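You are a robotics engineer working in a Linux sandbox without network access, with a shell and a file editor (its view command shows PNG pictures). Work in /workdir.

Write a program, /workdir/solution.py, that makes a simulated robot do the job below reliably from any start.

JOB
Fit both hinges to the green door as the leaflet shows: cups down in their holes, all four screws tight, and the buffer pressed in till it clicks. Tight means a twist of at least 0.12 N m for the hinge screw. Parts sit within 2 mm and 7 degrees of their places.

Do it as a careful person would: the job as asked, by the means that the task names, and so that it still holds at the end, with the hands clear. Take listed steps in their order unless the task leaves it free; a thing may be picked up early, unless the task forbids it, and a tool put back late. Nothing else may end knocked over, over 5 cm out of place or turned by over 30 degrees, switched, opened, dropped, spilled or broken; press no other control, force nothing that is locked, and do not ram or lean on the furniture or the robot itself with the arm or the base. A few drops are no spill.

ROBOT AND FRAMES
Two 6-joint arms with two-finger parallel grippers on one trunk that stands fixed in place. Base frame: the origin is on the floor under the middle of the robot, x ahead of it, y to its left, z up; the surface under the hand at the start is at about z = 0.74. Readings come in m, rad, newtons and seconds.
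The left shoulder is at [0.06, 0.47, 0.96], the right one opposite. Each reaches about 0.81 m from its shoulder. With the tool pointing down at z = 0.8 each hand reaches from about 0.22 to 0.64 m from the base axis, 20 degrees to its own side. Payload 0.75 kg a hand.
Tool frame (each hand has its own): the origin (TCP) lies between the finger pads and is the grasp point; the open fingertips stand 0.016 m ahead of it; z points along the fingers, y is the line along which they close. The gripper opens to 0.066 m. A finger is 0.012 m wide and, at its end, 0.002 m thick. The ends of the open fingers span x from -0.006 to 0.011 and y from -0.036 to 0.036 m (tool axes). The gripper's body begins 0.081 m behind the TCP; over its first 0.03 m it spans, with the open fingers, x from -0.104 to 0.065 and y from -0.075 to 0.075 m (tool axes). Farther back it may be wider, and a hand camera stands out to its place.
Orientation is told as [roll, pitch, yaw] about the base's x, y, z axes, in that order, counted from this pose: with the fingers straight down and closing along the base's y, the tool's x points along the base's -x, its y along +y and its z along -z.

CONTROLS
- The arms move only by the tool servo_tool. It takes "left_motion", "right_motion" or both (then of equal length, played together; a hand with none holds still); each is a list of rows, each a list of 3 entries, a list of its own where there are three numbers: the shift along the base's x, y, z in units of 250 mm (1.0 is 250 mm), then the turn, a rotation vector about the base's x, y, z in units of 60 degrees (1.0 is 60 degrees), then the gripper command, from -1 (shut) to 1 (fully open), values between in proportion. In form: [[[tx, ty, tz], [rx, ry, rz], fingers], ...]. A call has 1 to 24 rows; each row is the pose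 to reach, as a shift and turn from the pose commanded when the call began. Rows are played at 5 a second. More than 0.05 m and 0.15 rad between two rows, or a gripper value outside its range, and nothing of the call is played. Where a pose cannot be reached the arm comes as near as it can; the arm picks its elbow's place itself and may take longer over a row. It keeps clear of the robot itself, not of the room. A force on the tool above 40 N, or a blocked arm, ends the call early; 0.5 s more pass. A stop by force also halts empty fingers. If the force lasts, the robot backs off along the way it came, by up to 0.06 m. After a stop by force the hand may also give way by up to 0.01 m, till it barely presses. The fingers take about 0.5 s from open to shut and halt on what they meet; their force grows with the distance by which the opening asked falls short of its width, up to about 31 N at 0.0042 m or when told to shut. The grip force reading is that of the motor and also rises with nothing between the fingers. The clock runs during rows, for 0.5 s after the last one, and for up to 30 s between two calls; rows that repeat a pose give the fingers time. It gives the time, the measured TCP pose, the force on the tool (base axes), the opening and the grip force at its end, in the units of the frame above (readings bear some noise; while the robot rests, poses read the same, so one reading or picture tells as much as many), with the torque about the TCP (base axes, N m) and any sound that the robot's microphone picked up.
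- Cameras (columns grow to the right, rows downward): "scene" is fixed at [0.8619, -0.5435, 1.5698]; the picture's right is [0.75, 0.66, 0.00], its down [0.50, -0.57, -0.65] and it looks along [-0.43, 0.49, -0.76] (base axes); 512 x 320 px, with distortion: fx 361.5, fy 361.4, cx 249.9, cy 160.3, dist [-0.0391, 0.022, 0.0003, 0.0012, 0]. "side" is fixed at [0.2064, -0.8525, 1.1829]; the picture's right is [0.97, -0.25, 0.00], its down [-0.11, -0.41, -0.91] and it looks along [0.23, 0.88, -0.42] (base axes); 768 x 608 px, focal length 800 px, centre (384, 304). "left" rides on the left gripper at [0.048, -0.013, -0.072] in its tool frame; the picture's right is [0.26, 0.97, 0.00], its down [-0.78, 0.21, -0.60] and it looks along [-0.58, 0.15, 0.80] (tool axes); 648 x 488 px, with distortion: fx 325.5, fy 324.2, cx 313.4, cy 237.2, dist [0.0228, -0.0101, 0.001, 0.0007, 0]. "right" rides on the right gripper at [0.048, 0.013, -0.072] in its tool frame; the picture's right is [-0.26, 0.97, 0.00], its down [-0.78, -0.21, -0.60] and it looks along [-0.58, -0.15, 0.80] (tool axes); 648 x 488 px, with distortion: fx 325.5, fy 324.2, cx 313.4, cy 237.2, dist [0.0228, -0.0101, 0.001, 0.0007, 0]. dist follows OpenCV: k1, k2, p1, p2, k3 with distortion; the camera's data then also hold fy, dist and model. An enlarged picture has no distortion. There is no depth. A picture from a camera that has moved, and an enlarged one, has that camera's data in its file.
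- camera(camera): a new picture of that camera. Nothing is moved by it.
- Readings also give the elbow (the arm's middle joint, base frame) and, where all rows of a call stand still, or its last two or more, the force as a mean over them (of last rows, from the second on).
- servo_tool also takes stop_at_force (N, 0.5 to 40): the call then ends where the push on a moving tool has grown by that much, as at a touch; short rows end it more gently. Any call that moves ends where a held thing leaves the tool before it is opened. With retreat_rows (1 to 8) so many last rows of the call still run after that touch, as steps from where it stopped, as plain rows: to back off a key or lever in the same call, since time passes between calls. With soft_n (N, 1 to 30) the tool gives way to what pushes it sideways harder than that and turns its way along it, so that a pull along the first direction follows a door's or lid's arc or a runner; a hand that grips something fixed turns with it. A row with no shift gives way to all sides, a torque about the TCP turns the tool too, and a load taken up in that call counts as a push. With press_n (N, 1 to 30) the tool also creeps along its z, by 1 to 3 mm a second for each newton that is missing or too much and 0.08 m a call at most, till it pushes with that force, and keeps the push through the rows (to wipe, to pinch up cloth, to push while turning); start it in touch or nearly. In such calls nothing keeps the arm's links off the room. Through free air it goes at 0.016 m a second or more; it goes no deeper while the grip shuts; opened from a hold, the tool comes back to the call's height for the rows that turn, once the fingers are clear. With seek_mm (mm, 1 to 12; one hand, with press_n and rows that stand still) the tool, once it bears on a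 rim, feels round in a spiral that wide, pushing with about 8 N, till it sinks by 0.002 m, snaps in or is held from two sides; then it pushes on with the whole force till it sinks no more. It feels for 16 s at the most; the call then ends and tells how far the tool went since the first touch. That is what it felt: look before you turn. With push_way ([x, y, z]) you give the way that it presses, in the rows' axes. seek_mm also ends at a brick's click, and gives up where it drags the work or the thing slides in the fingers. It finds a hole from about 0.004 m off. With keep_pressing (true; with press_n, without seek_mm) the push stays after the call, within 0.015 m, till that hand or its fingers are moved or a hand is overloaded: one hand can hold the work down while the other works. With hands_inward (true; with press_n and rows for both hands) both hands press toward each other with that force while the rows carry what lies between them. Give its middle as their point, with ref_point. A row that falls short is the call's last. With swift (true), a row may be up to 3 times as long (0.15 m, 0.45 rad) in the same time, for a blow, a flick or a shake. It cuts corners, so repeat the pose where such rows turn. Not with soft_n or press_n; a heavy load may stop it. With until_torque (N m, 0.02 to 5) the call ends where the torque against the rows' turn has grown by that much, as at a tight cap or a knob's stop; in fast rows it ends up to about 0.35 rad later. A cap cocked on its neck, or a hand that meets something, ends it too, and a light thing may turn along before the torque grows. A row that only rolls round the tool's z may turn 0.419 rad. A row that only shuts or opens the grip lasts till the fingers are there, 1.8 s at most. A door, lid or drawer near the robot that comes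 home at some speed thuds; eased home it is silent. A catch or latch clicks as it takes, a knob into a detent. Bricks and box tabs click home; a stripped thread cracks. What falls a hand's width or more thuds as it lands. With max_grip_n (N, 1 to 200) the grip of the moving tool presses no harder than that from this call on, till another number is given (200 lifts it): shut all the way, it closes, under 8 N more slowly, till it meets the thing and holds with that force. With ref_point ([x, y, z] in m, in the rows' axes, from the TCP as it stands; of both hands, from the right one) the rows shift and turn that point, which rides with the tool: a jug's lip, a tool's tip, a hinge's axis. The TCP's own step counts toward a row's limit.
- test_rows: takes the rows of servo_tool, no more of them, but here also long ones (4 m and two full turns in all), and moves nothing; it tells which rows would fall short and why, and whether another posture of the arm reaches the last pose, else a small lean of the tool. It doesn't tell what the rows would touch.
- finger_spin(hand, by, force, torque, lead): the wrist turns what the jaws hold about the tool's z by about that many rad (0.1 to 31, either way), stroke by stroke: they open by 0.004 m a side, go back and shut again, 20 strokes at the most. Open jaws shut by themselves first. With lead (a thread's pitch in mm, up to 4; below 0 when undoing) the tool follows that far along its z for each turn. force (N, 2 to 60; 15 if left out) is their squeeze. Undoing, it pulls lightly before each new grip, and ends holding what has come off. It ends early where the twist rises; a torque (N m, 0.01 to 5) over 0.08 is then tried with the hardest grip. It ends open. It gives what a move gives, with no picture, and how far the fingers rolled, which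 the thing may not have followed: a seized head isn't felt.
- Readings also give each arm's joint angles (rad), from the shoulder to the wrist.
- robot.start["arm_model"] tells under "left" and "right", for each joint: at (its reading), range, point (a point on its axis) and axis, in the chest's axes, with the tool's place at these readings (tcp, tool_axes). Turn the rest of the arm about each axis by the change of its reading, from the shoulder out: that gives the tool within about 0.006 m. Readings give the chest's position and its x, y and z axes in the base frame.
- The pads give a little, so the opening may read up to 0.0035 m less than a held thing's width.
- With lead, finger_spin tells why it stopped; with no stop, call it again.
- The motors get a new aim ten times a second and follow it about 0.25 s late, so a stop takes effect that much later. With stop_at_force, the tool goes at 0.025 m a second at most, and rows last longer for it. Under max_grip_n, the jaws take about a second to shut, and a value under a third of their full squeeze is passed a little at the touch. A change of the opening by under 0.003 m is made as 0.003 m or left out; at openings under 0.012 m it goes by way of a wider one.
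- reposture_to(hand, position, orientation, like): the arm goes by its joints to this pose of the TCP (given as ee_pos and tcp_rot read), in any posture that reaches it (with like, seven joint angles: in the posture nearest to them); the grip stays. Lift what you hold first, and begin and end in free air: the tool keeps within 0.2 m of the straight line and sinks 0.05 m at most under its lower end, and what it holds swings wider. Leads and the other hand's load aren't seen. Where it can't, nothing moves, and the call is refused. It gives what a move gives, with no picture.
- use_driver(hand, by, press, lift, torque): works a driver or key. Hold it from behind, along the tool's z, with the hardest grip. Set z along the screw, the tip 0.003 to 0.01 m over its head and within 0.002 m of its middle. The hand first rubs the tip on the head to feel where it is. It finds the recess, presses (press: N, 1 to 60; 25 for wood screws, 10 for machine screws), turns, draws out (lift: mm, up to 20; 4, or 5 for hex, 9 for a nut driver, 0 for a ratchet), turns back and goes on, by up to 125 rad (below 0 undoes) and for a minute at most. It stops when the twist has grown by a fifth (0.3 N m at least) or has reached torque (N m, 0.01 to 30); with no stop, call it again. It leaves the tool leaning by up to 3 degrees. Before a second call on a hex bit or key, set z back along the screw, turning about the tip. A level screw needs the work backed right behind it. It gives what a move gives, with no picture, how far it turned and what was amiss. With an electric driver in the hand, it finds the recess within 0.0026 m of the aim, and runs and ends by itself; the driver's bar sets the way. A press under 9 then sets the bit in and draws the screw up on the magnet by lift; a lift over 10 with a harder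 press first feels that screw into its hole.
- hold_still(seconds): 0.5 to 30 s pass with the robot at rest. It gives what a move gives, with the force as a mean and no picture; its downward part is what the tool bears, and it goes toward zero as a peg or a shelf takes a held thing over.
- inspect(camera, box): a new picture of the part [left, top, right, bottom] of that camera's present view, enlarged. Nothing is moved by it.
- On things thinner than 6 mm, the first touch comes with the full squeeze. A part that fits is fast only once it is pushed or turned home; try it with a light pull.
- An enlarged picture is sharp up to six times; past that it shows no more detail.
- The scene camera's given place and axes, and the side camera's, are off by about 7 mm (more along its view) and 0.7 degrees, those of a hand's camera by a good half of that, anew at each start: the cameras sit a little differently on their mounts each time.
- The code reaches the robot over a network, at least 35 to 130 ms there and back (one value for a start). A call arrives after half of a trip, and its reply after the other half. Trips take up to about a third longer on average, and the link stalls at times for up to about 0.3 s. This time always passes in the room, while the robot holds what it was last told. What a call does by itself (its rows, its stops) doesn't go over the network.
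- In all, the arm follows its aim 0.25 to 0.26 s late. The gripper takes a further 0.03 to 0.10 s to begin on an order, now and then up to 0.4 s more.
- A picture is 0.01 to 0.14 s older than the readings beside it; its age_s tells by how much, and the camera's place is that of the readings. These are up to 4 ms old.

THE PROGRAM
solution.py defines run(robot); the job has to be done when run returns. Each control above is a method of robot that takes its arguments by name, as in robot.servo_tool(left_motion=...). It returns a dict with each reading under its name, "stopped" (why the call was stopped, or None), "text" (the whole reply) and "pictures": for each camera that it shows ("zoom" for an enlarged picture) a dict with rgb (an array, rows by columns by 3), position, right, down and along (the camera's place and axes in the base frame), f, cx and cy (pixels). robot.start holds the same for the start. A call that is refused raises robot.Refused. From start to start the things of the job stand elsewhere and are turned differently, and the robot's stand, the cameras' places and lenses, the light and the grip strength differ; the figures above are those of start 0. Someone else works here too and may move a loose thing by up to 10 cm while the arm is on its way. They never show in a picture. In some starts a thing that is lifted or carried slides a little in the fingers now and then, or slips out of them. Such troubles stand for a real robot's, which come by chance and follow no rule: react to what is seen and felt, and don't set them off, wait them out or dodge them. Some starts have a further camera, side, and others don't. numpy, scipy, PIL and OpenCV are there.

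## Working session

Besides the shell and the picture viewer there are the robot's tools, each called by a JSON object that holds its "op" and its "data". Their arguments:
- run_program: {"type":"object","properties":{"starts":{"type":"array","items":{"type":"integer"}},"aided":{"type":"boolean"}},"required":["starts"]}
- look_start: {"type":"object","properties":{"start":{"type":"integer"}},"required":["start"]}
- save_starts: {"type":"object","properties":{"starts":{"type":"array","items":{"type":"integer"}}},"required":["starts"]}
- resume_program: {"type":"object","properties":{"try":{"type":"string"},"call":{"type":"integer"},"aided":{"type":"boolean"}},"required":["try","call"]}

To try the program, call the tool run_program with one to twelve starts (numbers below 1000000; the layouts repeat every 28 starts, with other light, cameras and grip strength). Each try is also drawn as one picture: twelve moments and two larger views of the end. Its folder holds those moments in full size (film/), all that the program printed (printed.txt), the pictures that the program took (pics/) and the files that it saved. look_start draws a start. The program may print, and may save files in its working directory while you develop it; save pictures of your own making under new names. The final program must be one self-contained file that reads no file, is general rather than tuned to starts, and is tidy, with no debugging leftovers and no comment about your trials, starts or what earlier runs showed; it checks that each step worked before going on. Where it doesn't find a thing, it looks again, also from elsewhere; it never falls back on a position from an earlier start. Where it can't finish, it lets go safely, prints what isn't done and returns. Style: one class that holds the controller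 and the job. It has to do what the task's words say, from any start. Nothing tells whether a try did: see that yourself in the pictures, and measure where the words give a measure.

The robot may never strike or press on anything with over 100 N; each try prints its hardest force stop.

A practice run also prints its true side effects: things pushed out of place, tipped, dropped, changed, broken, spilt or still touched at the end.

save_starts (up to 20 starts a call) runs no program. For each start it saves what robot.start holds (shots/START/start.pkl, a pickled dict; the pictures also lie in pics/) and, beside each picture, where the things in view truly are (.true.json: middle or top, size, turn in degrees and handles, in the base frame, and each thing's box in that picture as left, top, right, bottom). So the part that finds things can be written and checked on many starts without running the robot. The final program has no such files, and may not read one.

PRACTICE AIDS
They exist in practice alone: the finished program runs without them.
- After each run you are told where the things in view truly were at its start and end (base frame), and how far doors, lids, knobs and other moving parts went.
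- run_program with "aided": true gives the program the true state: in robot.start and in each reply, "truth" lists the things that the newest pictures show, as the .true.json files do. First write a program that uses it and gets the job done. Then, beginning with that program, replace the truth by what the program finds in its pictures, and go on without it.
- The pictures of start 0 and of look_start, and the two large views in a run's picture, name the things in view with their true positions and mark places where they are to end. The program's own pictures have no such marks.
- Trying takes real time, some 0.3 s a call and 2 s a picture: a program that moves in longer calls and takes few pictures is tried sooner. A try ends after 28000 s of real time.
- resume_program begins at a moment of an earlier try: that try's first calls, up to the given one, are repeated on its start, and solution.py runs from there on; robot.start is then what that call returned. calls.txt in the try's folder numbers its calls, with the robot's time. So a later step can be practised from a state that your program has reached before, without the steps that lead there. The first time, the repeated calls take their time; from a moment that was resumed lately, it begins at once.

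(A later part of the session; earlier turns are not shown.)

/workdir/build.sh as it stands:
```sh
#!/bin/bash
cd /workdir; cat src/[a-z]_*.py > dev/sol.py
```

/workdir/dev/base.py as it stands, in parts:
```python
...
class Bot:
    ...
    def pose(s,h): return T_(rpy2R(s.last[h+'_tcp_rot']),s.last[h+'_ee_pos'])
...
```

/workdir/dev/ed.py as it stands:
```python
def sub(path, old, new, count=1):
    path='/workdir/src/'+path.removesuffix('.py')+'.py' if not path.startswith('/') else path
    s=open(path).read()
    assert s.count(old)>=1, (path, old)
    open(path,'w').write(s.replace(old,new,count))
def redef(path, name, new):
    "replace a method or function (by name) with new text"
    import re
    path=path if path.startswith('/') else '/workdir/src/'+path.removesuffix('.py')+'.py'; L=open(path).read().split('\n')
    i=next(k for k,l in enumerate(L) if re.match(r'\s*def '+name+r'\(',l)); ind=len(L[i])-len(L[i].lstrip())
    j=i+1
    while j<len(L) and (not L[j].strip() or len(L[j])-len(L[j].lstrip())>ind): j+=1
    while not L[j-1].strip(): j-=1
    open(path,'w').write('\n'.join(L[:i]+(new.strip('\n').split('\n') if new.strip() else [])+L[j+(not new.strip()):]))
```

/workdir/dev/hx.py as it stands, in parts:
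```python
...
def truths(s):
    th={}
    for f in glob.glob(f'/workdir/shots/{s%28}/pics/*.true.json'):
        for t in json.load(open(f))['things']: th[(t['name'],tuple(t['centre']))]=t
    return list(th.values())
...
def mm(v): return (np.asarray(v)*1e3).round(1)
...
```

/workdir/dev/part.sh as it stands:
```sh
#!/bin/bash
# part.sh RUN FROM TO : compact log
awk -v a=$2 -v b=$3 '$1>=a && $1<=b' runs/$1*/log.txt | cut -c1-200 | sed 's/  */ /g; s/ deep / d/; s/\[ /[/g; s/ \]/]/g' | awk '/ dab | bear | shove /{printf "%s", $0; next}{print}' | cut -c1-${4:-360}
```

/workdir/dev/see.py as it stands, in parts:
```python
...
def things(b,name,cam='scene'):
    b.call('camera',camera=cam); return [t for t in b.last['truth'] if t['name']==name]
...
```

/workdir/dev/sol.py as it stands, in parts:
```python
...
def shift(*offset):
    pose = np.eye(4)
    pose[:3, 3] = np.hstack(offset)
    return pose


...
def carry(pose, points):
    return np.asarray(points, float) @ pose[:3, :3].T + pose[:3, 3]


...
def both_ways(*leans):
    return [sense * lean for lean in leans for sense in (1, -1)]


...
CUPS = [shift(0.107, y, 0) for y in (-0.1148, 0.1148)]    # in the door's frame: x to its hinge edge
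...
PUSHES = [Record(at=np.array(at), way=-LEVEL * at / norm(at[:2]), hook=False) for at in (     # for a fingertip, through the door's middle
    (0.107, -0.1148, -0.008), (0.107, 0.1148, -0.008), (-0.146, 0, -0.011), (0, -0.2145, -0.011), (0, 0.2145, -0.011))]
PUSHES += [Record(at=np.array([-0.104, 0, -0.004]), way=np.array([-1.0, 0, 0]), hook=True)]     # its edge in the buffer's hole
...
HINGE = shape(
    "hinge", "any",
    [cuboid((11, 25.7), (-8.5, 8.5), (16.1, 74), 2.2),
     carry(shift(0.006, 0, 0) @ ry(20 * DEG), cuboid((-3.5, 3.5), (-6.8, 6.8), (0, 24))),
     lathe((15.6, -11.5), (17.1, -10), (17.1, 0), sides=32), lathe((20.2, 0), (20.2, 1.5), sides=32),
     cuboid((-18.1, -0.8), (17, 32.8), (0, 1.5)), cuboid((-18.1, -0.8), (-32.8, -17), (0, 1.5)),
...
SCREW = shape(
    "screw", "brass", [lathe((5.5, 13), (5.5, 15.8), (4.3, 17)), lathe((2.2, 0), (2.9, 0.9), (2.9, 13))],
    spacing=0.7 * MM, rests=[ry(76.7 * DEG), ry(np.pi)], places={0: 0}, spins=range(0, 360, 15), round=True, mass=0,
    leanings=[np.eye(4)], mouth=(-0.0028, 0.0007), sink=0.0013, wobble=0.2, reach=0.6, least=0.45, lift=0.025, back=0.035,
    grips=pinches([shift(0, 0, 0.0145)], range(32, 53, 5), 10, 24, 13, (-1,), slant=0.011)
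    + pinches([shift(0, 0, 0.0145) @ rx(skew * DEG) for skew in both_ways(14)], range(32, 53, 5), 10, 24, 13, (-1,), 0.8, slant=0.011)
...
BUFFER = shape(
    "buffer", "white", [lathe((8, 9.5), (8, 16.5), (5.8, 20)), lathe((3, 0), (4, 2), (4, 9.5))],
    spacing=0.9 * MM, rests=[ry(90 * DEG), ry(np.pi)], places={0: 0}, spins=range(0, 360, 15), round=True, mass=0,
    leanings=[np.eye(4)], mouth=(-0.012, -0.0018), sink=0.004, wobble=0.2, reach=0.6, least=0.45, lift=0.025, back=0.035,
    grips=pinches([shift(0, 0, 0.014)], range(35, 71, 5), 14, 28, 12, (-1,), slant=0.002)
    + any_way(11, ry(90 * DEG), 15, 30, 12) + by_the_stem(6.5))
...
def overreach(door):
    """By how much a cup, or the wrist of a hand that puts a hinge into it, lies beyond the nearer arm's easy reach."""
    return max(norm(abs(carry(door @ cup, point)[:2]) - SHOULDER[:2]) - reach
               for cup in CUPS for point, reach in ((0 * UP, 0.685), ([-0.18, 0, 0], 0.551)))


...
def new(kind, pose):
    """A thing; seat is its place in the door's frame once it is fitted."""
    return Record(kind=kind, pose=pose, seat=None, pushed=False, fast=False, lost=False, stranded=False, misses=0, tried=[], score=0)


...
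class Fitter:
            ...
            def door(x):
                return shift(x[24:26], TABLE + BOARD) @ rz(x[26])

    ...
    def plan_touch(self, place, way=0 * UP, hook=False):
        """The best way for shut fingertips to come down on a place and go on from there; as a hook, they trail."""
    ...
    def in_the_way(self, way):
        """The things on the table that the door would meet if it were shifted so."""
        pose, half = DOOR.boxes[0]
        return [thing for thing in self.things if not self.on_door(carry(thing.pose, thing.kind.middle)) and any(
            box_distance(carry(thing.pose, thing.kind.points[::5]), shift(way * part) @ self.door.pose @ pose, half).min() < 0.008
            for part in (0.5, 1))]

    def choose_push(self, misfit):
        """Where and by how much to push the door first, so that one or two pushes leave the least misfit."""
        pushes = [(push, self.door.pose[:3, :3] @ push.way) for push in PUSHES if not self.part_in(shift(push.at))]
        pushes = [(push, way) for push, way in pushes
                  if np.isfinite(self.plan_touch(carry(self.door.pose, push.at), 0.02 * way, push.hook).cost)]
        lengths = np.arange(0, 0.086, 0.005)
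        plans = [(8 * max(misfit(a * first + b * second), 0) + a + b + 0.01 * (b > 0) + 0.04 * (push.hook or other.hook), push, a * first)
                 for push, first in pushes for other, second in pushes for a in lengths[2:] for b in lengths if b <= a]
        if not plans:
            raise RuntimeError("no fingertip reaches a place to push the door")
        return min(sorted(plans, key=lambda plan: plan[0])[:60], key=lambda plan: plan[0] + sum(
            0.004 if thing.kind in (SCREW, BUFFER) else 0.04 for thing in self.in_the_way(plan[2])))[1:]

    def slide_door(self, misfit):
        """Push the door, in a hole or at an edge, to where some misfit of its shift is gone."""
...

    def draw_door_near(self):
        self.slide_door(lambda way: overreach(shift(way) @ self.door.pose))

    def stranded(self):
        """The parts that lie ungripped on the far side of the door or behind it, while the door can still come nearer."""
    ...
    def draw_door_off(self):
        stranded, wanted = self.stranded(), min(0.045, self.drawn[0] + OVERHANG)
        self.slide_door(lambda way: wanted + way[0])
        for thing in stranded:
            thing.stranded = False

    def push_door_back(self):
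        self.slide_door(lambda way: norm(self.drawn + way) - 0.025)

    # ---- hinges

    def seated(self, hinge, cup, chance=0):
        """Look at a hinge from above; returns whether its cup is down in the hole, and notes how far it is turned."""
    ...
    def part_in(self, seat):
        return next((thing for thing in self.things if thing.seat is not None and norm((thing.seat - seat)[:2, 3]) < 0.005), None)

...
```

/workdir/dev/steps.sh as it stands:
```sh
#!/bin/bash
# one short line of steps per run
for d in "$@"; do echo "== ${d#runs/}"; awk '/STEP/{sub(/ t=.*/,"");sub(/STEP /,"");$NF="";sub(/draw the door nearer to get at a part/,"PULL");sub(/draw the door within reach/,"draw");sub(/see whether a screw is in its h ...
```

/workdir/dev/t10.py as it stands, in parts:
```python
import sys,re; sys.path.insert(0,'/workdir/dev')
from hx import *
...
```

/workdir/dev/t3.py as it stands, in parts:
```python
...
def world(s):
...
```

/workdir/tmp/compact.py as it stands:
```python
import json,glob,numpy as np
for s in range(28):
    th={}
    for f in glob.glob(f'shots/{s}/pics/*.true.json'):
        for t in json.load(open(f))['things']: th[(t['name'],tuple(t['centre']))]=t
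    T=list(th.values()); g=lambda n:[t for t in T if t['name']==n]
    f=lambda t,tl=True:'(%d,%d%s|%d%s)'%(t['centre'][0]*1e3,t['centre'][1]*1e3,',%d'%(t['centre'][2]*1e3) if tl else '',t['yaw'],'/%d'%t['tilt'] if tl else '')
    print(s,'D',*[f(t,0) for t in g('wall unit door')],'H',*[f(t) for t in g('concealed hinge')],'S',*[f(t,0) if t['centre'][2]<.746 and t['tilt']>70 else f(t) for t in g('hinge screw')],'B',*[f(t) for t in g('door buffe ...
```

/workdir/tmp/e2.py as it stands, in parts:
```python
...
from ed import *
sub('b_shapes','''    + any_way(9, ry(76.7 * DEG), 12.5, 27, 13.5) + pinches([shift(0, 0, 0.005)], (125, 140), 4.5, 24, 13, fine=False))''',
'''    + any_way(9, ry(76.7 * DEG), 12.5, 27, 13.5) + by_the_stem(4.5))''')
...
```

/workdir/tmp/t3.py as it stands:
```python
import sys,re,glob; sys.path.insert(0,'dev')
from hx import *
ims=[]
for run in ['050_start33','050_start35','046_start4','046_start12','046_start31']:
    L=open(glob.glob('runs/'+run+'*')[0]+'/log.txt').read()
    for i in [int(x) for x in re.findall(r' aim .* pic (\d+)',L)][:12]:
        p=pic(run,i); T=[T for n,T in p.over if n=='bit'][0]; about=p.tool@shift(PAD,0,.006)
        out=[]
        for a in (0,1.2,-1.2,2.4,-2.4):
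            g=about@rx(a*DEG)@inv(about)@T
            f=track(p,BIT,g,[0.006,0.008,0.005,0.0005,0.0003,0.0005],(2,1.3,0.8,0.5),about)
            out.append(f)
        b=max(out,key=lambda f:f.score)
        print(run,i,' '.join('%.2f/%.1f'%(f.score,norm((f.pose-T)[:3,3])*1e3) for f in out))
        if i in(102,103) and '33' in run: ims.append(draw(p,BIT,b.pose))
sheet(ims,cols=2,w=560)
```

```bash
cd /workdir && grep -E "STEP|plough (left|right)|FAIL" runs/061_start165/log.txt | sed -n '1,12p;24,70p' | cut -c1-170; grep -E "^ *[0-9]+ door" runs/061_start165/log.txt | awk '$1>640 && $1<1080' | awk 'NR%3==0' | cut -c1-80 | head -30
```

```text
  0 STEP find the parts and the tools g t=0 real=0
 78 STEP draw the door within reach draw_door_near t=247 real=219
 83 plough right [ 659.6 -219.5  750. ] [-38.7  41.9   0. ] [ 0.49  0.2  -0.85]
105 STEP draw the door within reach draw_door_near t=303 real=260
111 plough right [ 634.7 -177.4  751.2] [-26.7  25.7   0. ] [ 0.37  0.37 -0.85]
135 STEP fit hinge 1 fit_hinge t=363 real=305
150 FAIL the hinge left the fingers | ('stopped in row 24 (left hand): the held thing left the tool; the commanded pose is now the measured one', 0.0, 0.066)
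151 STEP fit hinge 1 fit_hinge t=404 real=342
213 STEP fit hinge 2 fit_hinge t=542 real=470
269 STEP set screw 3 stand t=661 real=580
342 STEP set screw 1 stand t=807 real=754
397 STEP set screw 4 stand t=919 real=900
655 plough right [361.7 -61.6 745.5] [46.9  2.5  0. ] [-0. -0. -1.]
676 STEP shift the door back push_door_back t=1462 real=1553
681 plough right [400.9 -62.8 748.3] [22.   1.1  0. ] [ 0. -0. -1.]
705 STEP shift the door back push_door_back t=1520 real=1606
711 plough right [409.9 -56.5 748.2] [22.   0.6  0. ] [-0. -0. -1.]
734 STEP shift the door back push_door_back t=1574 real=1656
739 plough right [415.5 -54.5 748. ] [22.   0.3  0. ] [ 0. -0. -1.]
754 STEP shift the door back push_door_back t=1619 real=1691
761 plough right [466.8 -48.8 754.3] [-14.    0.1   0. ] [ 0.41  0.   -0.91]
779 STEP shift the door back push_door_back t=1674 real=1740
785 plough right [414.2 -53.5 748.2] [22.   0.1  0. ] [ 0. -0. -1.]
806 STEP shift the door back push_door_back t=1726 real=1787
813 plough right [481.5 -62.8 754.4] [-34.   -1.6   0. ] [ 0.41  0.   -0.91]
831 STEP shift the door back push_door_back t=1778 real=1837
837 plough right [405.7 -62.4 748.2] [22.   0.5  0. ] [-0. -0. -1.]
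853 STEP shift the door back push_door_back t=1826 real=1877
859 plough right [410.9 -58.5 748. ] [22.   0.1  0. ] [-0. -0. -1.]
874 STEP shift the door back push_door_back t=1873 real=1913
880 plough right [416.6 -55.2 748.2] [22.  -0.2  0. ] [ 0. -0. -1.]
896 STEP shift the door back push_door_back t=1920 real=1950
903 plough right [468.1 -52.  754.4] [-14.    0.4   0. ] [ 0.41  0.   -0.91]
919 STEP shift the door back push_door_back t=1969 real=1994
925 plough right [410.2 -52.7 748.3] [22.  -0.6  0. ] [ 0. -0. -1.]
946 STEP shift the door back push_door_back t=2020 real=2040
953 plough right [479.5 -63.8 754.2] [-29.   -0.1   0. ] [ 0.41  0.   -0.91]
970 STEP shift the door back push_door_back t=2070 real=2087
976 plough right [410.1 -62.7 748. ] [22.  0.  0.] [-0. -0. -1.]
998 STEP shift the door back push_door_back t=2124 real=2137
1004 plough right [416.5 -59.4 748.2] [22.  -0.3  0. ] [-0. -0. -1.]
1028 STEP shift the door back push_door_back t=2181 real=2190
1036 plough left [581.7 143.1 747.7] [  1.2 -32.    0. ] [ 0.59  0.25 -0.77]
1054 STEP shift the door back push_door_back t=2244 real=2245
1061 plough right [490.5 -92.3 754.2] [-24.   -0.6   0. ] [ 0.38 -0.16 -0.91]
1078 STEP set the buffer stand t=2296 real=2298
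1154 FAIL the buffer does not find its hole | 
1155 STEP set the buffer stand t=2431 real=2496
1243 FAIL the buffer does not find its hole | 
1244 STEP set the buffer stand t=2580 real=2755
1334 FAIL the buffer does not find its hole | 
705 door True 0.82 [554.4 -55.2] 1.49 pic 130
734 door True 0.83 [561.4 -52.4] 0.81 pic 132
760 door True 1.00 [570.8 -49.3] -0.30 pic 135
806 door True 0.66 [583.6 -59.2] 2.56 pic 139
831 door True 0.67 [550.8 -61.2] 1.32 pic 142
853 door True 0.84 [556.9 -57.7] 0.34 pic 144
896 door True 0.67 [570.4 -56.3] -1.67 pic 148
919 door True 0.67 [554.8 -57.1] -1.50 pic 151
946 door True 0.85 [583.4 -63.3] 0.28 pic 153
970 door True 0.85 [556.1 -62.5] 0.07 pic 156
1028 door True 0.68 [588.3 -72.4] 2.05 pic 160
1054 door True 0.86 [594.2 -90.2] 1.40 pic 162
1078 door True 0.84 [571.3 -93.1] 1.93 pic 165
```

```bash
cd /workdir && cat dev/t3.py | head -60; python tmp/compact.py 2>/dev/null | head -40 | cut -c1-220
```

```text
from hx import *
import sys
DOORS={4:(.505,0),25:(.555,-.1)}
DRV={8:(.76,-.33,-106),23:(.68,-.25,-90)}
def world(s):
    F=offline([[],[]]); F.joints=lambda arm:PARKED
    for t in truths(s):
        K,T=true_pose(t)
        if K is DOOR: F.door=Record(kind=K,pose=T)
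        elif K and not any(o.kind is K and norm(o.pose[:3,3]-T[:3,3])<.01 for o in F.things): F.things.append(new(K,T))
    if F.door is None: F.door=Record(kind=DOOR,pose=shift(*DOORS[s],.758))
    if s in DRV: F.things.append(Record(kind=DRIVER,pose=shift(*DRV[s][:2],.746)@rz((DRV[s][2]+90)*DEG),misses=0))
    d=[t for t in F.things if t.kind is DRIVER][0]
    F.things+=[Record(kind=TOOL_BLOCK,pose=d.pose),Record(kind=LEAFLET,pose=shift(F.door.pose[0,3]+.21,F.door.pose[1,3]+.04,TABLE))]
    return F
def best(F,t,targets,lift):
    pl,fp,fg=F.prospects(t,targets,lift)
    pose=canonical(t.kind,t.pose); j,c=F.grip_costs(t,rolled(pose,t.kind.spins if abs(pose[2,2])>.9 else [0]),F.lift(t),F.obstacles(t))
    return '%.1f'%(c+fg[:,None]).min()
if __name__=='__main__':
  for s in map(int,sys.argv[1:]):
    F=world(s); t0=time.time(); out=[mm(F.door.pose[:2,3]),'over %.0f'%(overreach(F.door.pose)*1e3)]
    if overreach(F.door.pose)>.016:
        ways=[np.array([x,y,0]) for x in np.arange(-0.075,0.001,0.005) for y in np.arange(-0.1,0.101,0.005)]
        F.door.pose=shift(min(ways,key=lambda w:8*max(overreach(shift(w)@F.door.pose),0)+norm(w)))@F.door.pose
    D=F.door.pose
    H=[t for t in F.things if t.kind is HINGE]
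    out+=['H']+['/'.join(best(F,h,(D@c)[None],.035) for c in CUPS) for h in H]
    for h,c in zip(H,CUPS): h.pose=D@c
    eyes=[D@c@shift(e) for c in CUPS for e in EYES]
    out+=['S']+['/'.join(best(F,t,rolled(e),.025) for e in (eyes[0],eyes[2])) for t in F.things if t.kind is SCREW][:2]
    out+=['B']+[best(F,t,rolled(D@BUFFER_HOLE),.025) for t in F.things if t.kind is BUFFER]
    out+=['D']+['/'.join(best(F,t,rolled(shift(0,0,.009)@e),DRAW) for e in eyes) for t in F.things if t.kind is DRIVER]
    print(s,*out,'%.0fs'%(time.time()-t0),flush=True)
0 D (555,0|-90) H (722,323,783|64/0) (426,445,763|63/90) S (438,-378|162) (389,-262|-49) (386,-180|-137) (600,-245|-126) B (464,-420,748|9/90) E (733,-274|-83)
1 D (455,-100|-90) H (562,312,783|157/0) (339,119,772|163/60) S (417,-512|36) (303,-323|103) (607,-325|101) (299,-231|104) B (277,-397,748|-145/90) E (609,-416|-105)
2 D (505,100|-90) H (453,541,783|-102/0) (668,380,783|52/0) S (357,-119|70) (350,55|-74) (418,-283|-140) (351,-198|66) B (465,-297,748|-140/90) E (625,-215|-95)
3 D (455,100|-90) H (485,599,762|18/90) (584,366,783|-81/0) S (291,-88|142) (278,-212|109) (497,-183|178) (321,-274|49) B (297,-141,748|28/90) E (606,-193|-98)
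4 D H (515,451,783|-171/0) (767,273,783|64/0) S (576,-331|92) (345,-121|128) (404,-451|-171) (359,-63|97) B (448,-362,748|-37/90) E (693,-315|-115)
5 D (505,0|-90) H (507,454,763|71/90) (381,328,763|11/90) S (451,-231|-168) (347,-382|106) (487,-376|-34) (395,-377|86) B (559,-264,748|-180/90) E (647,-311|-73)
6 D (505,-50|-90) H (468,260,786|-94/11) (624,382,763|-35/90) S (337,-116|-61) (346,-353|119) (666,-303|-62) (414,-284|-88) B (340,-427,748|-60/90) E (571,-390|-82)
7 D (455,100|-90) H (338,355,783|-120/0) (636,395,783|-134/0) S (520,-161|73) (295,145|86) (350,-314|-131) (476,-148|-160) B (276,-131,748|169/90) E (702,-187|-111)
8 D (605,-50|-90) H (474,224,783|53/0) (647,386,783|-152/0) S (448,-109|-135) (494,-429|-166) (425,-10|-173) (581,-467|-34) B (633,-388,748|48/90) E
9 D (505,0|-90) H (367,286,783|100/0) (511,436,783|157/0) S (469,-432|95) (402,-437|-177) (335,-115|168) (513,-386|-54) B (421,-222,748|171/90) E (675,-316|-84)
10 D (455,100|-90) H (634,400,783|-157/0) (451,332,786|4/11) S (342,-129|168) (322,-281|125) (360,-315|-168) (422,-262|104) B (388,-134,748|157/90) E (540,-197|-97)
11 D (505,0|-90) H (380,458,762|98/90) (679,295,783|138/0) S (379,-405|-116) (347,-276|87) (351,-228|63) (380,-221|114) B (448,-370,748|59/90) E (657,-319|-121)
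12 D (505,50|-90) H (365,311,783|106/0) (763,410,783|-100/0) S (445,-336|180) (324,-239|-169) (587,-297|96) (374,-175|-175) B (560,-214,748|148/90) E (723,-239|-111)
13 D (505,0|-90) H (628,430,783|177/0) (382,347,763|64/90) S (587,-363|-77) (344,-66|97) (324,-154|-135) (562,-257|-42) B (516,-365,748|103/90) E (724,-257|-52)
14 D (505,50|-90) H (707,359,783|108/0) (389,484,783|-155/0) S (352,126|47) (335,-57|162) (334,-30|-127) (517,-330|-124) B (559,-234,748|-170/90) E (636,-243|-80)
15 D (505,50|-90) H (375,263,763|132/90) (605,477,783|133/0) S (429,-433|-141) (350,-343|-140) (336,-288|-59) (449,-339|101) B (482,-364,748|104/90) E (709,-262|-75)
16 D (505,50|-90) H (695,428,783|-150/0) (406,476,783|-99/0) S (375,-322|-148) (545,-372|151) (347,-28|109) (344,-211|-173) B (532,-244,748|119/90) E (685,-252|-111)
17 D (505,50|-90) H (656,429,783|-154/0) (675,249,762|-160/90) S (337,-243|-153) (470,-327|-88) (342,-51|88) (402,-339|179) B (335,-126,748|-18/90) E (595,-243|-54)
18 D (505,0|-90) H (378,278,783|98/0) (709,339,783|-28/0) S (341,-261|-159) (588,-243|-151) (516,-459|-167) (325,-147|-162) B (530,-294,748|-16/90) E (671,-279|-63)
19 D (555,0|-90) H (375,362,763|101/90) (703,292,783|-132/0) S (400,-225|102) (399,-96|-107) (413,-394|146) (598,-301|-115) B (570,-238,748|-54/90) E (744,-284|-85)
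20 D (505,-100|-90) H (397,180,789|-94/0) (414,330,783|93/0) S (344,-247|-159) (487,-560|161) (605,-425|-85) (580,-387|-64) B (526,-412,748|-6/90) E (708,-382|-88)
21 D (505,50|-90) H (413,346,789|-56/0) (712,348,783|177/0) S (533,-346|-130) (363,-318|-51) (340,-220|-124) (549,-234|5) B (335,-105,748|166/90) E (613,-236|-80)
22 D (505,-100|-90) H (431,338,763|53/90) (640,192,783|-166/0) S (492,-578|-102) (374,-535|50) (412,-319|75) (556,-345|60) B (351,-376,748|60/90) E (638,-384|-73)
23 D (505,50|-90) H (476,471,783|99/0) (634,470,783|108/0) S (338,-116|-156) (352,114|63) (391,-359|-120) (550,-195|128) B (417,-176,748|44/90) E
24 D (505,0|-90) H (682,311,783|100/0) (380,411,762|-2/90) S (392,-414|-137) (546,-449|-136) (573,-228|-149) (333,-170|149) B (354,-393,748|47/90) E (690,-249|-90)
25 D H (627,333,783|21/0) (697,192,783|60/0) S (601,-469|30) (643,-358|-99) (542,-542|143) (586,-418|-118) B (399,-331,748|-159/90) E (760,-362|-100)
26 D (505,50|-90) H (420,518,762|27/90) (666,317,783|47/0) S (437,-175|180) (443,-329|-163) (541,-180|146) (344,-57|-138) B (351,30,748|-179/90) E (627,-263|-68)
27 D (505,50|-90) H (462,446,783|-120/0) (561,472,783|-172/0) S (365,-181|-52) (598,-228|-122) (345,-132|-150) (606,-181|-121) B (534,-335,748|109/90) E (687,-252|-73)
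```

```bash
cd /workdir && cat > tmp/e1.py <<'EOF'
import sys; sys.path.insert(0,'/workdir/dev')
from ed import *
sub('b_shapes', '''    (0.107, -0.1148, -0.008), (0.107, 0.1148, -0.008), (-0.146, 0, -0.011), (0, -0.2145, -0.011), (0, 0.2145, -0.011))]''',
'''    *((0.107, y, -0.008) for y in both_ways(0.1148)), *((-0.146, y, -0.011) for y in (-0.06, 0, 0.06)),
    *((x, y, -0.011) for x in (-0.09, 0, 0.09) for y in both_ways(0.2145)))]''')
redef('g_job','choose_push','''    def choose_push(self, misfit):
        """Where and by how much to push the door first, so that one or two pushes leave the least misfit."""
        pushes = [(push, self.door.pose[:3, :3] @ push.way) for push in PUSHES if not self.part_in(shift(push.at))]
        pushes = [(push, way) for push, way in pushes if misfit(0.01 * way) < misfit(0 * way) + 0.003
                  and np.isfinite(self.plan_touch(carry(self.door.pose, push.at), 0.02 * way, push.hook).cost)]
        lengths = np.arange(0, 0.086, 0.005)
        firsts = [(push, a * way) for push, way in pushes for a in lengths[2:] if misfit(a * way) < misfit(0 * way) - 0.003]
        plans = [(8 * misfit(first + b * way) + norm(first) + b + 0.01 * (b > 0) + 0.04 * (push.hook or other.hook), push, first)
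                 for push, first in firsts for other, way in pushes for b in lengths if b <= norm(first)]
        if not plans:
            raise RuntimeError("no fingertip reaches a place to push the door")
        return min(sorted(plans, key=lambda plan: plan[0])[:60], key=lambda plan: plan[0] + sum(
            0.004 if thing.kind in (SCREW, BUFFER) else 0.04 for thing in self.in_the_way(plan[2])))[1:]
''')
redef('g_job','draw_door_near','''    def draw_door_near(self):
        self.slide_door(lambda way: max(overreach(shift(way) @ self.door.pose), 0)
                        + 0.4 * max(abs(self.drawn + way)[1] - 0.025, 0))
''')
sub('g_job','self.slide_door(lambda way: wanted + way[0])','self.slide_door(lambda way: max(wanted + way[0], 0))')
redef('g_job','push_door_back','''    def push_door_back(self):
        before = norm(self.drawn)
        self.slide_door(lambda way: max(norm(self.drawn + way) - 0.025, 0))
        if norm(self.drawn) > before - 0.003:
            raise RuntimeError("the door does not go back")
''')
EOF
python tmp/e1.py && ./build.sh && cat > dev/t11.py <<'EOF'
import sys; sys.path.insert(0,'/workdir/dev')
from t3 import *
for s in map(int,sys.argv[1:]):
    F=world(s); F.drawn=np.zeros(3); t0=time.time(); F.door.seat=None
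    for t in F.things: t.seat=None
    for t in truths(s):
        if t['name']=='wall unit door': break
    out=[]
    def slide(misfit):
        push,way=F.choose_push(misfit); out.append('%s%s%s %s'%(mm(push.at[:2]).round(),'H'*push.hook,mm(way[:2]).round(),[t.kind.name for t in F.in_the_way(way)]))
        F.door.pose=shift(way)@F.door.pose; F.drawn=F.drawn+way
    F.slide_door=slide
    try:
        for _ in range(5):
            if overreach(F.door.pose)>0.011: F.draw_door_near()
        out.append('| %s |'%mm(F.drawn[:2]).round())
        F.things=[t for t in F.things if t.kind not in (SCREW,HINGE)]
        for c in CUPS: h=new(HINGE,F.door.pose@c); h.seat=c; F.things.append(h)
        for _ in range(5):
            if norm(F.drawn)>.04: F.push_door_back()
    except RuntimeError as e: out.append(str(e))
    print(s,*out,mm(F.drawn[:2]).round(),'%.0fs'%(time.time()-t0),flush=True)
EOF
cd dev && python t11.py 0 19 2 20 22 8 25 1 3 7 6
```

```text
0 [107. 115.][-10. -11.] [] | [-10. -11.] | [-10. -11.] 0s
19 [107. 115.][-10. -11.] [] | [-10. -11.] | [-10. -11.] 0s
2 [107. 115.][-24. -26.] ['screw', 'screw'] | [-24. -26.] | [-24. -26.] 1s
20 [ 107. -115.][-24.  26.] ['screw', 'hinge block'] | [-24.  26.] | [-24.  26.] 1s
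22 [ 107. -115.][-24.  26.] [] | [-24.  26.] | [-24.  26.] 1s
8 [-104.    0.]H[-65.   0.] ['screw', 'screw'] [ 107. -115.][-20.  22.] [] | [-86.  22.] | [-146.   60.][ 60. -25.] [] [-25.  -3.] 2s
25 [-104.    0.]H[-55.   0.] [] [ 107. -115.][-24.  26.] [] | [-79.  26.] | [-146.   60.][ 56. -23.] [] [-23.   3.] 2s
1 | [0. 0.] | [0. 0.] 0s
3 | [0. 0.] | [0. 0.] 0s
7 | [0. 0.] | [0. 0.] 0s
6 | [0. 0.] | [0. 0.] 0s
```

{"op": "run_program", "data": {"starts": [178,159,193,92,132,174], "aided": true}}

```text
start 178: the program ran to its end; ended at 1022 s after 349 calls; force stops 0; side effects: none; picture: runs/062_start178/film.png
truly, at the start (base frame, m): concealed hinge middle [0.634, 0.4, 0.783], turned -157.0 degrees; concealed hinge middle [0.451, 0.332, 0.786], turned 4.0 degrees; hinge screw middle [0.342, -0.129, 0.744], turned 168.0 degrees; hinge screw middle [0.322, -0.281, 0.744], turned 125.0 degrees; hinge screw middle [0.36, -0.315, 0.744], turned -168.0 degrees; hinge screw middle [0.422, -0.262, 0.744], turned 104.0 degrees; door buffer middle [0.388, -0.134, 0.748], turned 157.0 degrees; electric cross screwdriver middle [0.54, -0.197, 0.899], turned -97.0 degrees; wall unit door middle [0.455, 0.1, 0.749], turned -90.0 degrees; way bar (green end pushed in: it drives in; red: o middle [0.535, -0.197, 0.848], slid to 0.005 (shut -0.005, open 0.005); screw block middle [0.395, -0.2, 0.749], turned -90.0 degrees; cross screwdriver middle [0.531, -0.281, 0.841], turned -97.0 degrees; electric cross screwdriver shaft middle [0.541, -0.197, 0.795], turned to -0.0 degrees (shut 0.0, open 360.0); tool block middle [0.536, -0.24, 0.775], turned -97.0 degrees; hinge block middle [0.465, 0.41, 0.749], turned -90.0 degrees
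truly, at the end (base frame, m): concealed hinge middle [0.417, 0.1, 0.781], turned 159.0 degrees; concealed hinge middle [0.606, -0.02, 0.768], turned -96.0 degrees; hinge screw middle [0.342, -0.129, 0.744], turned 168.0 degrees; hinge screw middle [0.36, -0.315, 0.744], turned -168.0 degrees; hinge screw middle [0.422, -0.262, 0.744], turned 104.0 degrees; door buffer middle [0.388, -0.134, 0.748], turned 157.0 degrees; cross screwdriver middle [0.531, -0.281, 0.841], turned -97.0 degrees; hinge block middle [0.465, 0.411, 0.749], turned -90.0 degrees; electric cross screwdriver middle [0.54, -0.197, 0.899], turned -97.0 degrees; screw block middle [0.395, -0.2, 0.749], turned -90.0 degrees; way bar (green end pushed in: it drives in; red: o middle [0.535, -0.197, 0.848], slid to 0.005 (shut -0.005, open 0.005)
truly, parts that move: way bar (green end pushed in: it drives in; red: o slides from -5 (shut) to 5 (open) mm: 5 at the start, 5 to 5 on the way, 5 at the end; electric cross screwdriver shaft turns from 0 (shut) to 360 (open) degrees: -0 at the start, -0 to -0 on the way, -0 at the end
not done: draw the door nearer to get at a part
not done: fit hinge 1
not done: fit hinge 2
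not done: set screw 3
not done: set screw 1
not done: set screw 4
not done: set screw 2
not done: set the buffer
not done: press the buffer in

start 159: the program ran to its end; ended at 1893 s after 860 calls; force stops 0; side effects: none; picture: runs/062_start159/film.png
truly, at the start (base frame, m): concealed hinge middle [0.375, 0.362, 0.763], turned 101.0 degrees; concealed hinge middle [0.703, 0.292, 0.783], turned -132.0 degrees; hinge screw middle [0.4, -0.225, 0.744], turned 102.0 degrees; hinge screw middle [0.399, -0.096, 0.744], turned -107.0 degrees; hinge screw middle [0.413, -0.394, 0.744], turned 146.0 degrees; hinge screw middle [0.598, -0.3, 0.744], turned -115.0 degrees; door buffer middle [0.57, -0.238, 0.748], turned -54.0 degrees; screw block middle [0.495, -0.3, 0.749], turned -90.0 degrees; wall unit door middle [0.555, 0.0, 0.749], turned -90.0 degrees; hinge block middle [0.509, 0.297, 0.749], turned -91.0 degrees; electric cross screwdriver middle [0.744, -0.284, 0.899], turned -85.0 degrees; way bar (green end pushed in: it drives in; red: o middle [0.739, -0.285, 0.848], slid to 0.005 (shut -0.005, open 0.005); cross screwdriver middle [0.752, -0.368, 0.841], turned -85.0 degrees; electric cross screwdriver shaft middle [0.745, -0.284, 0.795], turned to -0.0 degrees (shut 0.0, open 360.0); tool block middle [0.748, -0.327, 0.775], turned -85.0 degrees
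truly, at the end (base frame, m): concealed hinge middle [0.651, 0.124, 0.789], turned -89.0 degrees; concealed hinge middle [0.656, -0.106, 0.789], turned -90.0 degrees; hinge screw middle [0.639, 0.148, 0.755], turned -133.0 degrees; hinge screw middle [0.639, 0.1, 0.755], turned 34.0 degrees; hinge screw middle [0.643, -0.082, 0.755], turned 163.0 degrees; hinge screw middle [0.644, -0.13, 0.755], turned 140.0 degrees; door buffer middle [0.438, 0.005, 0.758], turned -147.0 degrees; screw block middle [0.495, -0.3, 0.749], turned -90.0 degrees; hinge block middle [0.509, 0.297, 0.749], turned -91.0 degrees
truly, parts that move: way bar (green end pushed in: it drives in; red: o slides from -5 (shut) to 5 (open) mm: 5 at the start, 5 to 5 on the way, 5 at the end; electric cross screwdriver shaft turns from 0 (shut) to 360 (open) degrees: -0 at the start, -16805.3 to 0.8 on the way, -16805.3 at the end

start 193: the program ran to its end; ended at 1575 s after 724 calls; force stops 0; side effects: none; picture: runs/062_start193/film.png
truly, at the start (base frame, m): concealed hinge middle [0.627, 0.333, 0.783], turned 21.0 degrees; concealed hinge middle [0.697, 0.192, 0.783], turned 60.0 degrees; hinge screw middle [0.601, -0.469, 0.744], turned 30.0 degrees; hinge screw middle [0.643, -0.358, 0.744], turned -99.0 degrees; hinge screw middle [0.542, -0.542, 0.744], turned 143.0 degrees; hinge screw middle [0.586, -0.418, 0.744], turned -118.0 degrees; door buffer middle [0.399, -0.331, 0.748], turned -159.0 degrees; screw block middle [0.495, -0.4, 0.749], turned -90.0 degrees; electric cross screwdriver middle [0.76, -0.363, 0.899], turned -100.0 degrees; cross screwdriver middle [0.746, -0.445, 0.841], turned -100.0 degrees; way bar (green end pushed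 in: it drives in; red: o middle [0.755, -0.362, 0.848], slid to 0.005 (shut -0.005, open 0.005)
truly, at the end (base frame, m): concealed hinge middle [0.647, 0.009, 0.789], turned -90.0 degrees; concealed hinge middle [0.645, -0.221, 0.789], turned -91.0 degrees; hinge screw middle [0.635, 0.033, 0.755], turned 114.0 degrees; hinge screw middle [0.635, -0.015, 0.755], turned 113.0 degrees; hinge screw middle [0.633, -0.197, 0.755], turned -28.0 degrees; hinge screw middle [0.632, -0.245, 0.755], turned 149.0 degrees; door buffer middle [0.431, -0.104, 0.758], turned -25.0 degrees; screw block middle [0.495, -0.4, 0.749], turned -90.0 degrees
truly, parts that move: way bar (green end pushed in: it drives in; red: o slides from -5 (shut) to 5 (open) mm: 5 at the start, 5 to 5 on the way, 5 at the end; electric cross screwdriver shaft turns from 0 (shut) to 360 (open) degrees: -0 at the start, -7929.4 to 0.2 on the way, -7929.1 at the end

start 92: the program ran to its end; ended at 4391 s after 941 calls; force stops 0; side effects: none; picture: runs/062_start92/film.png
truly, at the start (base frame, m): concealed hinge middle [0.474, 0.224, 0.783], turned 53.0 degrees; concealed hinge middle [0.647, 0.386, 0.783], turned -152.0 degrees; hinge screw middle [0.448, -0.109, 0.744], turned -135.0 degrees; hinge screw middle [0.494, -0.429, 0.744], turned -166.0 degrees; hinge screw middle [0.425, -0.01, 0.744], turned -173.0 degrees; hinge screw middle [0.581, -0.467, 0.744], turned -34.0 degrees; door buffer middle [0.633, -0.388, 0.748], turned 48.0 degrees; screw block middle [0.545, -0.35, 0.749], turned -90.0 degrees
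truly, at the end (base frame, m): concealed hinge middle [0.683, -0.097, 0.77], turned -85.0 degrees; concealed hinge middle [0.647, 0.386, 0.783], turned -152.0 degrees; hinge screw middle [0.54, -0.177, 0.762], turned 95.0 degrees; hinge screw middle [0.494, -0.429, 0.744], turned -166.0 degrees; hinge screw middle [0.437, 0.076, 0.762], turned 89.0 degrees; hinge screw middle [0.581, -0.467, 0.744], turned -34.0 degrees; door buffer middle [0.633, -0.388, 0.748], turned 48.0 degrees; screw block middle [0.545, -0.35, 0.749], turned -90.0 degrees
truly, parts that move: way bar (green end pushed in: it drives in; red: o slides from -5 (shut) to 5 (open) mm: 5 at the start, 5 to 5 on the way, 5 at the end; electric cross screwdriver shaft turns from 0 (shut) to 360 (open) degrees: -0 at the start, -0 to -0 on the way, -0 at the end
not done: fit hinge 1
not done: fit hinge 2
not done: set screw 3
not done: set screw 1
not done: set screw 4
not done: set screw 2
not done: shift the door back
not done: set the buffer
not done: press the buffer in

start 132: the program ran to its end; ended at 1395 s after 669 calls; force stops 0; side effects: none; picture: runs/062_start132/film.png
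truly, at the start (base frame, m): concealed hinge middle [0.397, 0.18, 0.789], turned -94.0 degrees; concealed hinge middle [0.414, 0.33, 0.783], turned 93.0 degrees; hinge screw middle [0.344, -0.247, 0.744], turned -159.0 degrees; hinge screw middle [0.487, -0.56, 0.744], turned 161.0 degrees; hinge screw middle [0.605, -0.425, 0.744], turned -85.0 degrees; hinge screw middle [0.581, -0.387, 0.744], turned -64.0 degrees; door buffer middle [0.526, -0.411, 0.748], turned -6.0 degrees; screw block middle [0.445, -0.4, 0.749], turned -90.0 degrees; hinge block middle [0.444, 0.177, 0.749], turned -94.0 degrees; wall unit door middle [0.505, -0.1, 0.749], turned -90.0 degrees; electric cross screwdriver middle [0.708, -0.381, 0.899], turned -88.0 degrees; way bar (green end pushed in: it drives in; red: o middle [0.704, -0.382, 0.848], slid to 0.005 (shut -0.005, open 0.005); cross screwdriver middle [0.712, -0.465, 0.841], turned -88.0 degrees; electric cross screwdriver shaft middle [0.709, -0.381, 0.795], turned to -0.0 degrees (shut 0.0, open 360.0); tool block middle [0.711, -0.424, 0.775], turned -88.0 degrees
truly, at the end (base frame, m): concealed hinge middle [0.607, -0.201, 0.789], turned -91.0 degrees; concealed hinge middle [0.605, 0.029, 0.789], turned -88.0 degrees; hinge screw middle [0.593, 0.005, 0.755], turned 63.0 degrees; hinge screw middle [0.594, -0.177, 0.755], turned -29.0 degrees; hinge screw middle [0.592, 0.053, 0.755], turned 75.0 degrees; hinge screw middle [0.595, -0.225, 0.755], turned 120.0 degrees; door buffer middle [0.391, -0.088, 0.758], turned -82.0 degrees; screw block middle [0.44, -0.4, 0.749], turned -91.0 degrees
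truly, parts that move: way bar (green end pushed in: it drives in; red: o slides from -5 (shut) to 5 (open) mm: 5 at the start, 5 to 5 on the way, 5 at the end; electric cross screwdriver shaft turns from 0 (shut) to 360 (open) degrees: -0 at the start, -8151.7 to 0.6 on the way, -8151.4 at the end

start 174: the program ran to its end; ended at 3129 s after 942 calls; force stops 0; side effects: none; picture: runs/062_start174/film.png
truly, at the start (base frame, m): concealed hinge middle [0.468, 0.26, 0.786], turned -94.0 degrees; concealed hinge middle [0.624, 0.382, 0.763], turned -35.0 degrees; hinge screw middle [0.346, -0.353, 0.744], turned 119.0 degrees; hinge screw middle [0.666, -0.303, 0.744], turned -62.0 degrees; hinge screw middle [0.414, -0.284, 0.744], turned -88.0 degrees; door buffer middle [0.341, -0.427, 0.748], turned -60.0 degrees; electric cross screwdriver middle [0.571, -0.39, 0.899], turned -82.0 degrees; way bar (green end pushed in: it drives in; red: o middle [0.566, -0.39, 0.848], slid to 0.005 (shut -0.005, open 0.005); cross screwdriver middle [0.583, -0.472, 0.841], turned -82.0 degrees; electric cross screwdriver shaft middle [0.572, -0.389, 0.795], turned to -0.0 degrees (shut 0.0, open 360.0); screw block middle [0.445, -0.35, 0.749], turned -90.0 degrees; tool block middle [0.578, -0.432, 0.775], turned -82.0 degrees; wall unit door middle [0.505, -0.05, 0.749], turned -90.0 degrees; hinge block middle [0.591, 0.249, 0.749], turned -86.0 degrees
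truly, at the end (base frame, m): concealed hinge middle [0.618, -0.163, 0.789], turned -87.0 degrees; concealed hinge middle [0.616, 0.067, 0.789], turned -89.0 degrees; hinge screw middle [0.603, 0.043, 0.766], turned 152.0 degrees; hinge screw middle [0.605, -0.139, 0.766], turned -178.0 degrees; hinge screw middle [0.605, -0.187, 0.765], turned 111.0 degrees; door buffer middle [0.341, -0.427, 0.748], turned -60.0 degrees; electric cross screwdriver middle [0.577, -0.404, 0.899], turned -72.0 degrees; screw block middle [0.442, -0.35, 0.749], turned -90.0 degrees; way bar (green end pushed in: it drives in; red: o middle [0.572, -0.405, 0.848], slid to 0.005 (shut -0.005, open 0.005); cross screwdriver middle [0.586, -0.484, 0.841], turned -83.0 degrees; electric cross screwdriver shaft middle [0.576, -0.402, 0.795], turned to -9815.2 degrees (shut 0.0, open 360.0); tool block middle [0.58, -0.444, 0.775], turned -83.0 degrees
truly, parts that move: way bar (green end pushed in: it drives in; red: o slides from -5 (shut) to 5 (open) mm: 5 at the start, 5 to 5 on the way, 5 at the end; electric cross screwdriver shaft turns from 0 (shut) to 360 (open) degrees: -0 at the start, -9815.6 to 0.8 on the way, -9815.2 at the end
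not done: see whether a screw is in its hole
not done: tighten screw 1
not done: tighten screw 2
not done: tighten screw 3
not done: tighten screw 4
not done: set the buffer
not done: press the buffer in
```

```bash
cd /workdir; for s in 178 159 193 92 132 174; do dev/steps.sh runs/062_start$s | cut -c1-1500; done
```

```text
== 062_start178
0 survey|77 fit hinge 1|162 !hinge does not sit right|163 fit hinge 1|165 !nogrip hinge|166 fit hinge 1|170 !nogrip hinge|171 fit hinge 1|173 !nogrip hinge|174 PULL|178 !nogrip hinge|179 PULL|181 !nogrip hinge|182 PULL|184 !nogrip hinge|185 PULL|187 !nogrip hinge|188 PULL|190 !nogrip hinge|191 PULL|193 !nogrip hinge|194 PULL|196 !nogrip hinge|197 PULL|199 !nogrip hinge|200 PULL|202 !nogrip hinge|203 PULL|205 !nogrip hinge|206 PULL|210 !nogrip hinge|211 PULL|213 !nogrip hinge|214 fit hinge 1|258 !door is not where it was|259 find the door|264 fit hinge 1|270 !door is not where it was|271 find the door|275 fit hinge 1|281 !door is not where it was|282 find the door|286 fit hinge 1|292 !door is not where it was|293 find the door|297 fit hinge 1|302 !door is not where it was|303 find the door|307 fit hinge 1|312 !door is not where it was|313 find the door|317 fit hinge 1|322 !door is not where it was|323 find the door|327 fit hinge 1|332 !door is not where it was|333 find the door|337|338|347| END ['draw the door nearer to 
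== 062_start159
0 survey|73 fit hinge 1|130 fit hinge 2|165 set 3|223 set 1|294 set 4|348 set 2|374 !screw left the fingers|375 see|391 set 2|393 !nogrip screw|394 set 2|396 !nogrip screw|397 set 2|399 !nogrip screw|400 PULL|430 set 2|444 !screw left the fingers|445 set 2|487 tighten 1|525 tighten 2|543 tighten 3|592 !screw has not gone down|593 see|607 tighten 3|636 tighten 4|645 !screw is not seen under the bit|646 see|669 set 4|701 tighten 4|714 !driver left the fingers|715 tighten 4|750 put the driver back|784 shift the door back|812 set the buffer|841 press the buffer in|858|860| END [] 860 calls real 2186 189
== 062_start193
0 survey|79 draw|110 draw|142 fit hinge 1|181 !hinge left the fingers|182 fit hinge 1|248 fit hinge 2|300 set 3|351 set 1|398 set 4|434 !screw left the fingers|435 set 4|470 set 2|486 !screw left the fingers|487 set 2|524 tighten 1|560 tighten 2|577 tighten 3|597 tighten 4|616 put the driver back|629 shift the door back|659 set the buffer|709 press the buffer in|721|721| END [] 724 calls real 1754 157
== 062_start92
0 survey|78 draw|113 !screw left the fingers|114 draw|144 draw|172 fit hinge 1|209 !hinge left the fingers|210 fit hinge 1|257 !nogrip hinge|258 fit hinge 1|311 !a hinge is not found again|312 fit hinge 1|370 !a hinge is not found again|371 fit hinge 1|501 !hinge left the fingers|502 fit hinge 1|558 !a hinge is not found again|559 fit hinge 1|621 !a hinge is not found again|622 fit hinge 1|682 !a hinge is not found again|683 fit hinge 1|742 !a hinge is not found again|743 fit hinge 1|819 !a hinge is not found again|820 fit hinge 1|876 !a hinge is not found again|877 fit hinge 1|939 !a hinge is not found again|940|941| END ['fit hinge 1', 'fit hinge
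== 062_start132
0 survey|71 draw|122 fit hinge 1|151 fit hinge 2|184 set 3|214 set 1|265 set 4|325 !screw does not find its hole|326 set 4|353 set 2|394 !screw does not find its hole|395 set 2|437 !screw does not find its hole|438 set 2|468 tighten 1|506 tighten 2|525 tighten 3|543 tighten 4|560 put the driver back|573 shift the door back|598 set the buffer|598 !nogrip buffer|599 set the buffer|652 press the buffer in|666|666| END [] 669 calls real 1679 139
== 062_start174
0 survey|74 fit hinge 1| 74 !nogrip hinge|75 fit hinge 1| 78 !nogrip hinge|79 fit hinge 1| 87 !nogrip hinge|88 fit hinge 1|191 fit hinge 2|256 !a hinge is not found again|257 fit hinge 2|268 !nogrip hinge|269 fit hinge 2|279 !nogrip hinge|280 fit hinge 2|378 !nogrip hinge|379 fit hinge 2|452 !a hinge is not found again|453 fit hinge 2|568 set 3|625 set 1|625 !nogrip screw|626 set 1|705 set 4|767 set 2|792 !hole is not where it was|793 find the door|798 set 2|811 !hole is not where it was|812 find the door|817 set 2|865 tighten 1|909 !screw has not gone down|910 see|910 !there is no room to lay driver down|910 see|910 !there is no room to lay driver down|910 see|910 !there is no room to lay driver down|910 see|910 !there is no room to lay driver down|910 see|910 !there is no room to lay driver down|910 see|910 !there is no room to lay driver down|910 see|910 !there is no room to lay driver down|910 see|910 !there is no room to lay driver down|910 see|910 !there is no room to lay driver down|910 see|910 !there is no room to lay driver down|910 see|910 !there is no room to lay driver down|910 see|910 !there is no room to lay driver down|910 put the driver back|940|940| END ['see whether a screw is i
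```

```bash
cd /workdir && dev/part.sh 062_start178 77 180 170 | head -120
```

```text
 77 survey ['no truth', 'screw block d=[4. 0.5 -0.] axis 0.0 yaw -0.1 (tilt 0)', 'hinge d=[7.3 -1.2 0.] axis 0.1 yaw -0.3 (tilt 0)', 'hinge d=[5.8 -0.2 0.3] axis 20.4 yaw
 77 STEP fit hinge 1 fit_hinge t=261 real=337
 77 grip hinge left fine z [-0.09 0. -1.] x [1. 0. -0.1] q [0.4 0.3 1.8 -0.1 1. -1.1]
 82 refine hinge True 0.61 moved 1 axis 1 spin -0 pic 25
 84 dab [0.3 0.2 0.3] d0  85 dab [-1.6 0.1 -2.] d0.0  86 dab [0.7 -1. 1.3] d0.0  87 dab [1.2 0.4 -1.2] d0.0  88 dab [0.5 -0. 0.2] d0.0  89 shut w 17.1
 91 hold True 0.78 w 17.1 [-0. -0.6 -0.2] [0.7 -0. 1.] pic 26
 94 hold True 0.74 w 17.1 [0. -1.1 -0.2] [0.6 0.1 1.4] pic 27
 96 dab [0.5 0.2 -0.] d0  97 dab [0.6 -0.5 -1.2] d0.003 101 refine hinge True 0.57 moved 1 axis 0 spin -1 pic 28
101 set down
101 grip hinge right fine z [0.82 0. -0.57] x [0.6 0. 0.8] q [0.7 0.8 1.4 1.1 1. 1.2]
107 refine hinge True 0.61 moved 2 axis 1 spin -0 pic 29
109 dab [0.3 0.8 -1.9] d0 110 dab [-0. -1.7 -0.6] d0 111 dab [0.2 0.4 1.9] d0.0 112 dab [-0.5 0.7 -0.2] d0.0 113 shut w 17.1
115 hold True 0.71 w 17.1 [0. -0.4 0.] [-2.3 -0.1 1.5] pic 30
118 hold True 0.57 w 17.1 [0. -0.6 0.1] [0.1 -0. -1.6] pic 31
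120 door True 0.75 [459.2 100.1] -0.41 pic 32
122 hold True 0.69 w 17.1 [-0.1 0.1 0.] [0.1 -0. -1.] pic 33
124 dab [-0. 1.5 -1.7] d0 125 dab [0.3 -0.2 0.1] d0 126 dab [1.7 1.4 -1.] d0.007 127 press_on 8.0
128 hold True 0.68 w 17.1 [0. -0.6 0.1] [0.5 -0. -1.1] pic 34
129 dab [0.2 0.3 -1.1] d0.007 130 press_on 8.0
131 hold True 0.56 w 17.1 [0.1 -1.9 0.2] [0.9 -0. -1.2] pic 35
132 dab [-0.8 0.4 -1.3] d0.007 133 press_on 8.0
134 hold True 0.57 w 17.1 [0.3 -3.3 0.4] [1.2 0. -1.4] pic 36
135 dab [0.5 1. -1.3] d0.007 136 press_on 8.0
137 hold True 0.68 w 17.1 [0.4 -3.9 0.5] [1.6 0.1 -1.1] pic 37
139 dab [-0. -1.7 1.7] d0 140 dab [-0.7 0.3 -1.1] d0 141 dab [-1. -0. -1.2] d0 142 dab [0.6 1. -2.2] d0.007 143 press_on 8.0
144 hold True 0.64 w 17.1 [0.5 -4.3 0.5] [1.8 0.2 -1.] pic 38
145 dab [1. -0.3 -2.5] d0.007 146 press_on 8.0
147 hold True 0.57 w 17.1 [0.5 -4.3 0.4] [2.1 0.3 -0.8] pic 39
148 dab [-0.2 1. -2.6] d0.007 149 press_on 8.0
150 hold True 0.60 w 17.1 [0.5 -4.7 0.4] [2.6 0.3 -0.8] pic 40
151 dab [0.3 1.2 -3.2] d0.007 152 press_on 8.0
153 hold True 0.61 w 17.1 [0.6 -5.3 0.4] [2.9 0.3 -0.7] pic 41
154 dab [-1.3 -0.3 -3.9] d0.007 155 press_on 8.0
162 door True 0.75 [460. 99.6] -0.15 pic 42
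162 seated False 0.07 [-0.5 -0.7 0.6] [-1.7 -2.7 -1.5] [([0.634, 0.4, 0.783], -157.0, 0), ([0.606, -0.02, 0.768], -96.0, 96), ([0.455, 0.1, 0.749], -90.0, 0)]
162 FAIL the hinge does not sit right | 
163 STEP fit hinge 1 fit_hinge t=421 real=537
165 examine hinge [571. -17. 763.] True 0.58
165 FAIL no grip brings the hinge to its place | 
166 STEP fit hinge 1 fit_hinge t=438 real=564
168 examine hinge [611. -20. 757.] True 0.55
170 examine hinge [612. -20. 766.] True 0.56
170 FAIL no grip brings the hinge to its place | 
171 STEP fit hinge 1 fit_hinge t=459 real=598
173 examine hinge [611. -20. 757.] True 0.57
173 FAIL no grip brings the hinge to its place | 
174 STEP draw the door nearer to get at a part draw_door_off t=474 real=626
176 examine hinge [611. -20. 757.] True 0.53
178 examine hinge [612. -20. 766.] True 0.60
178 FAIL no grip brings the hinge to its place | 
179 STEP draw the door nearer to get at a part draw_door_off t=498 real=667
```

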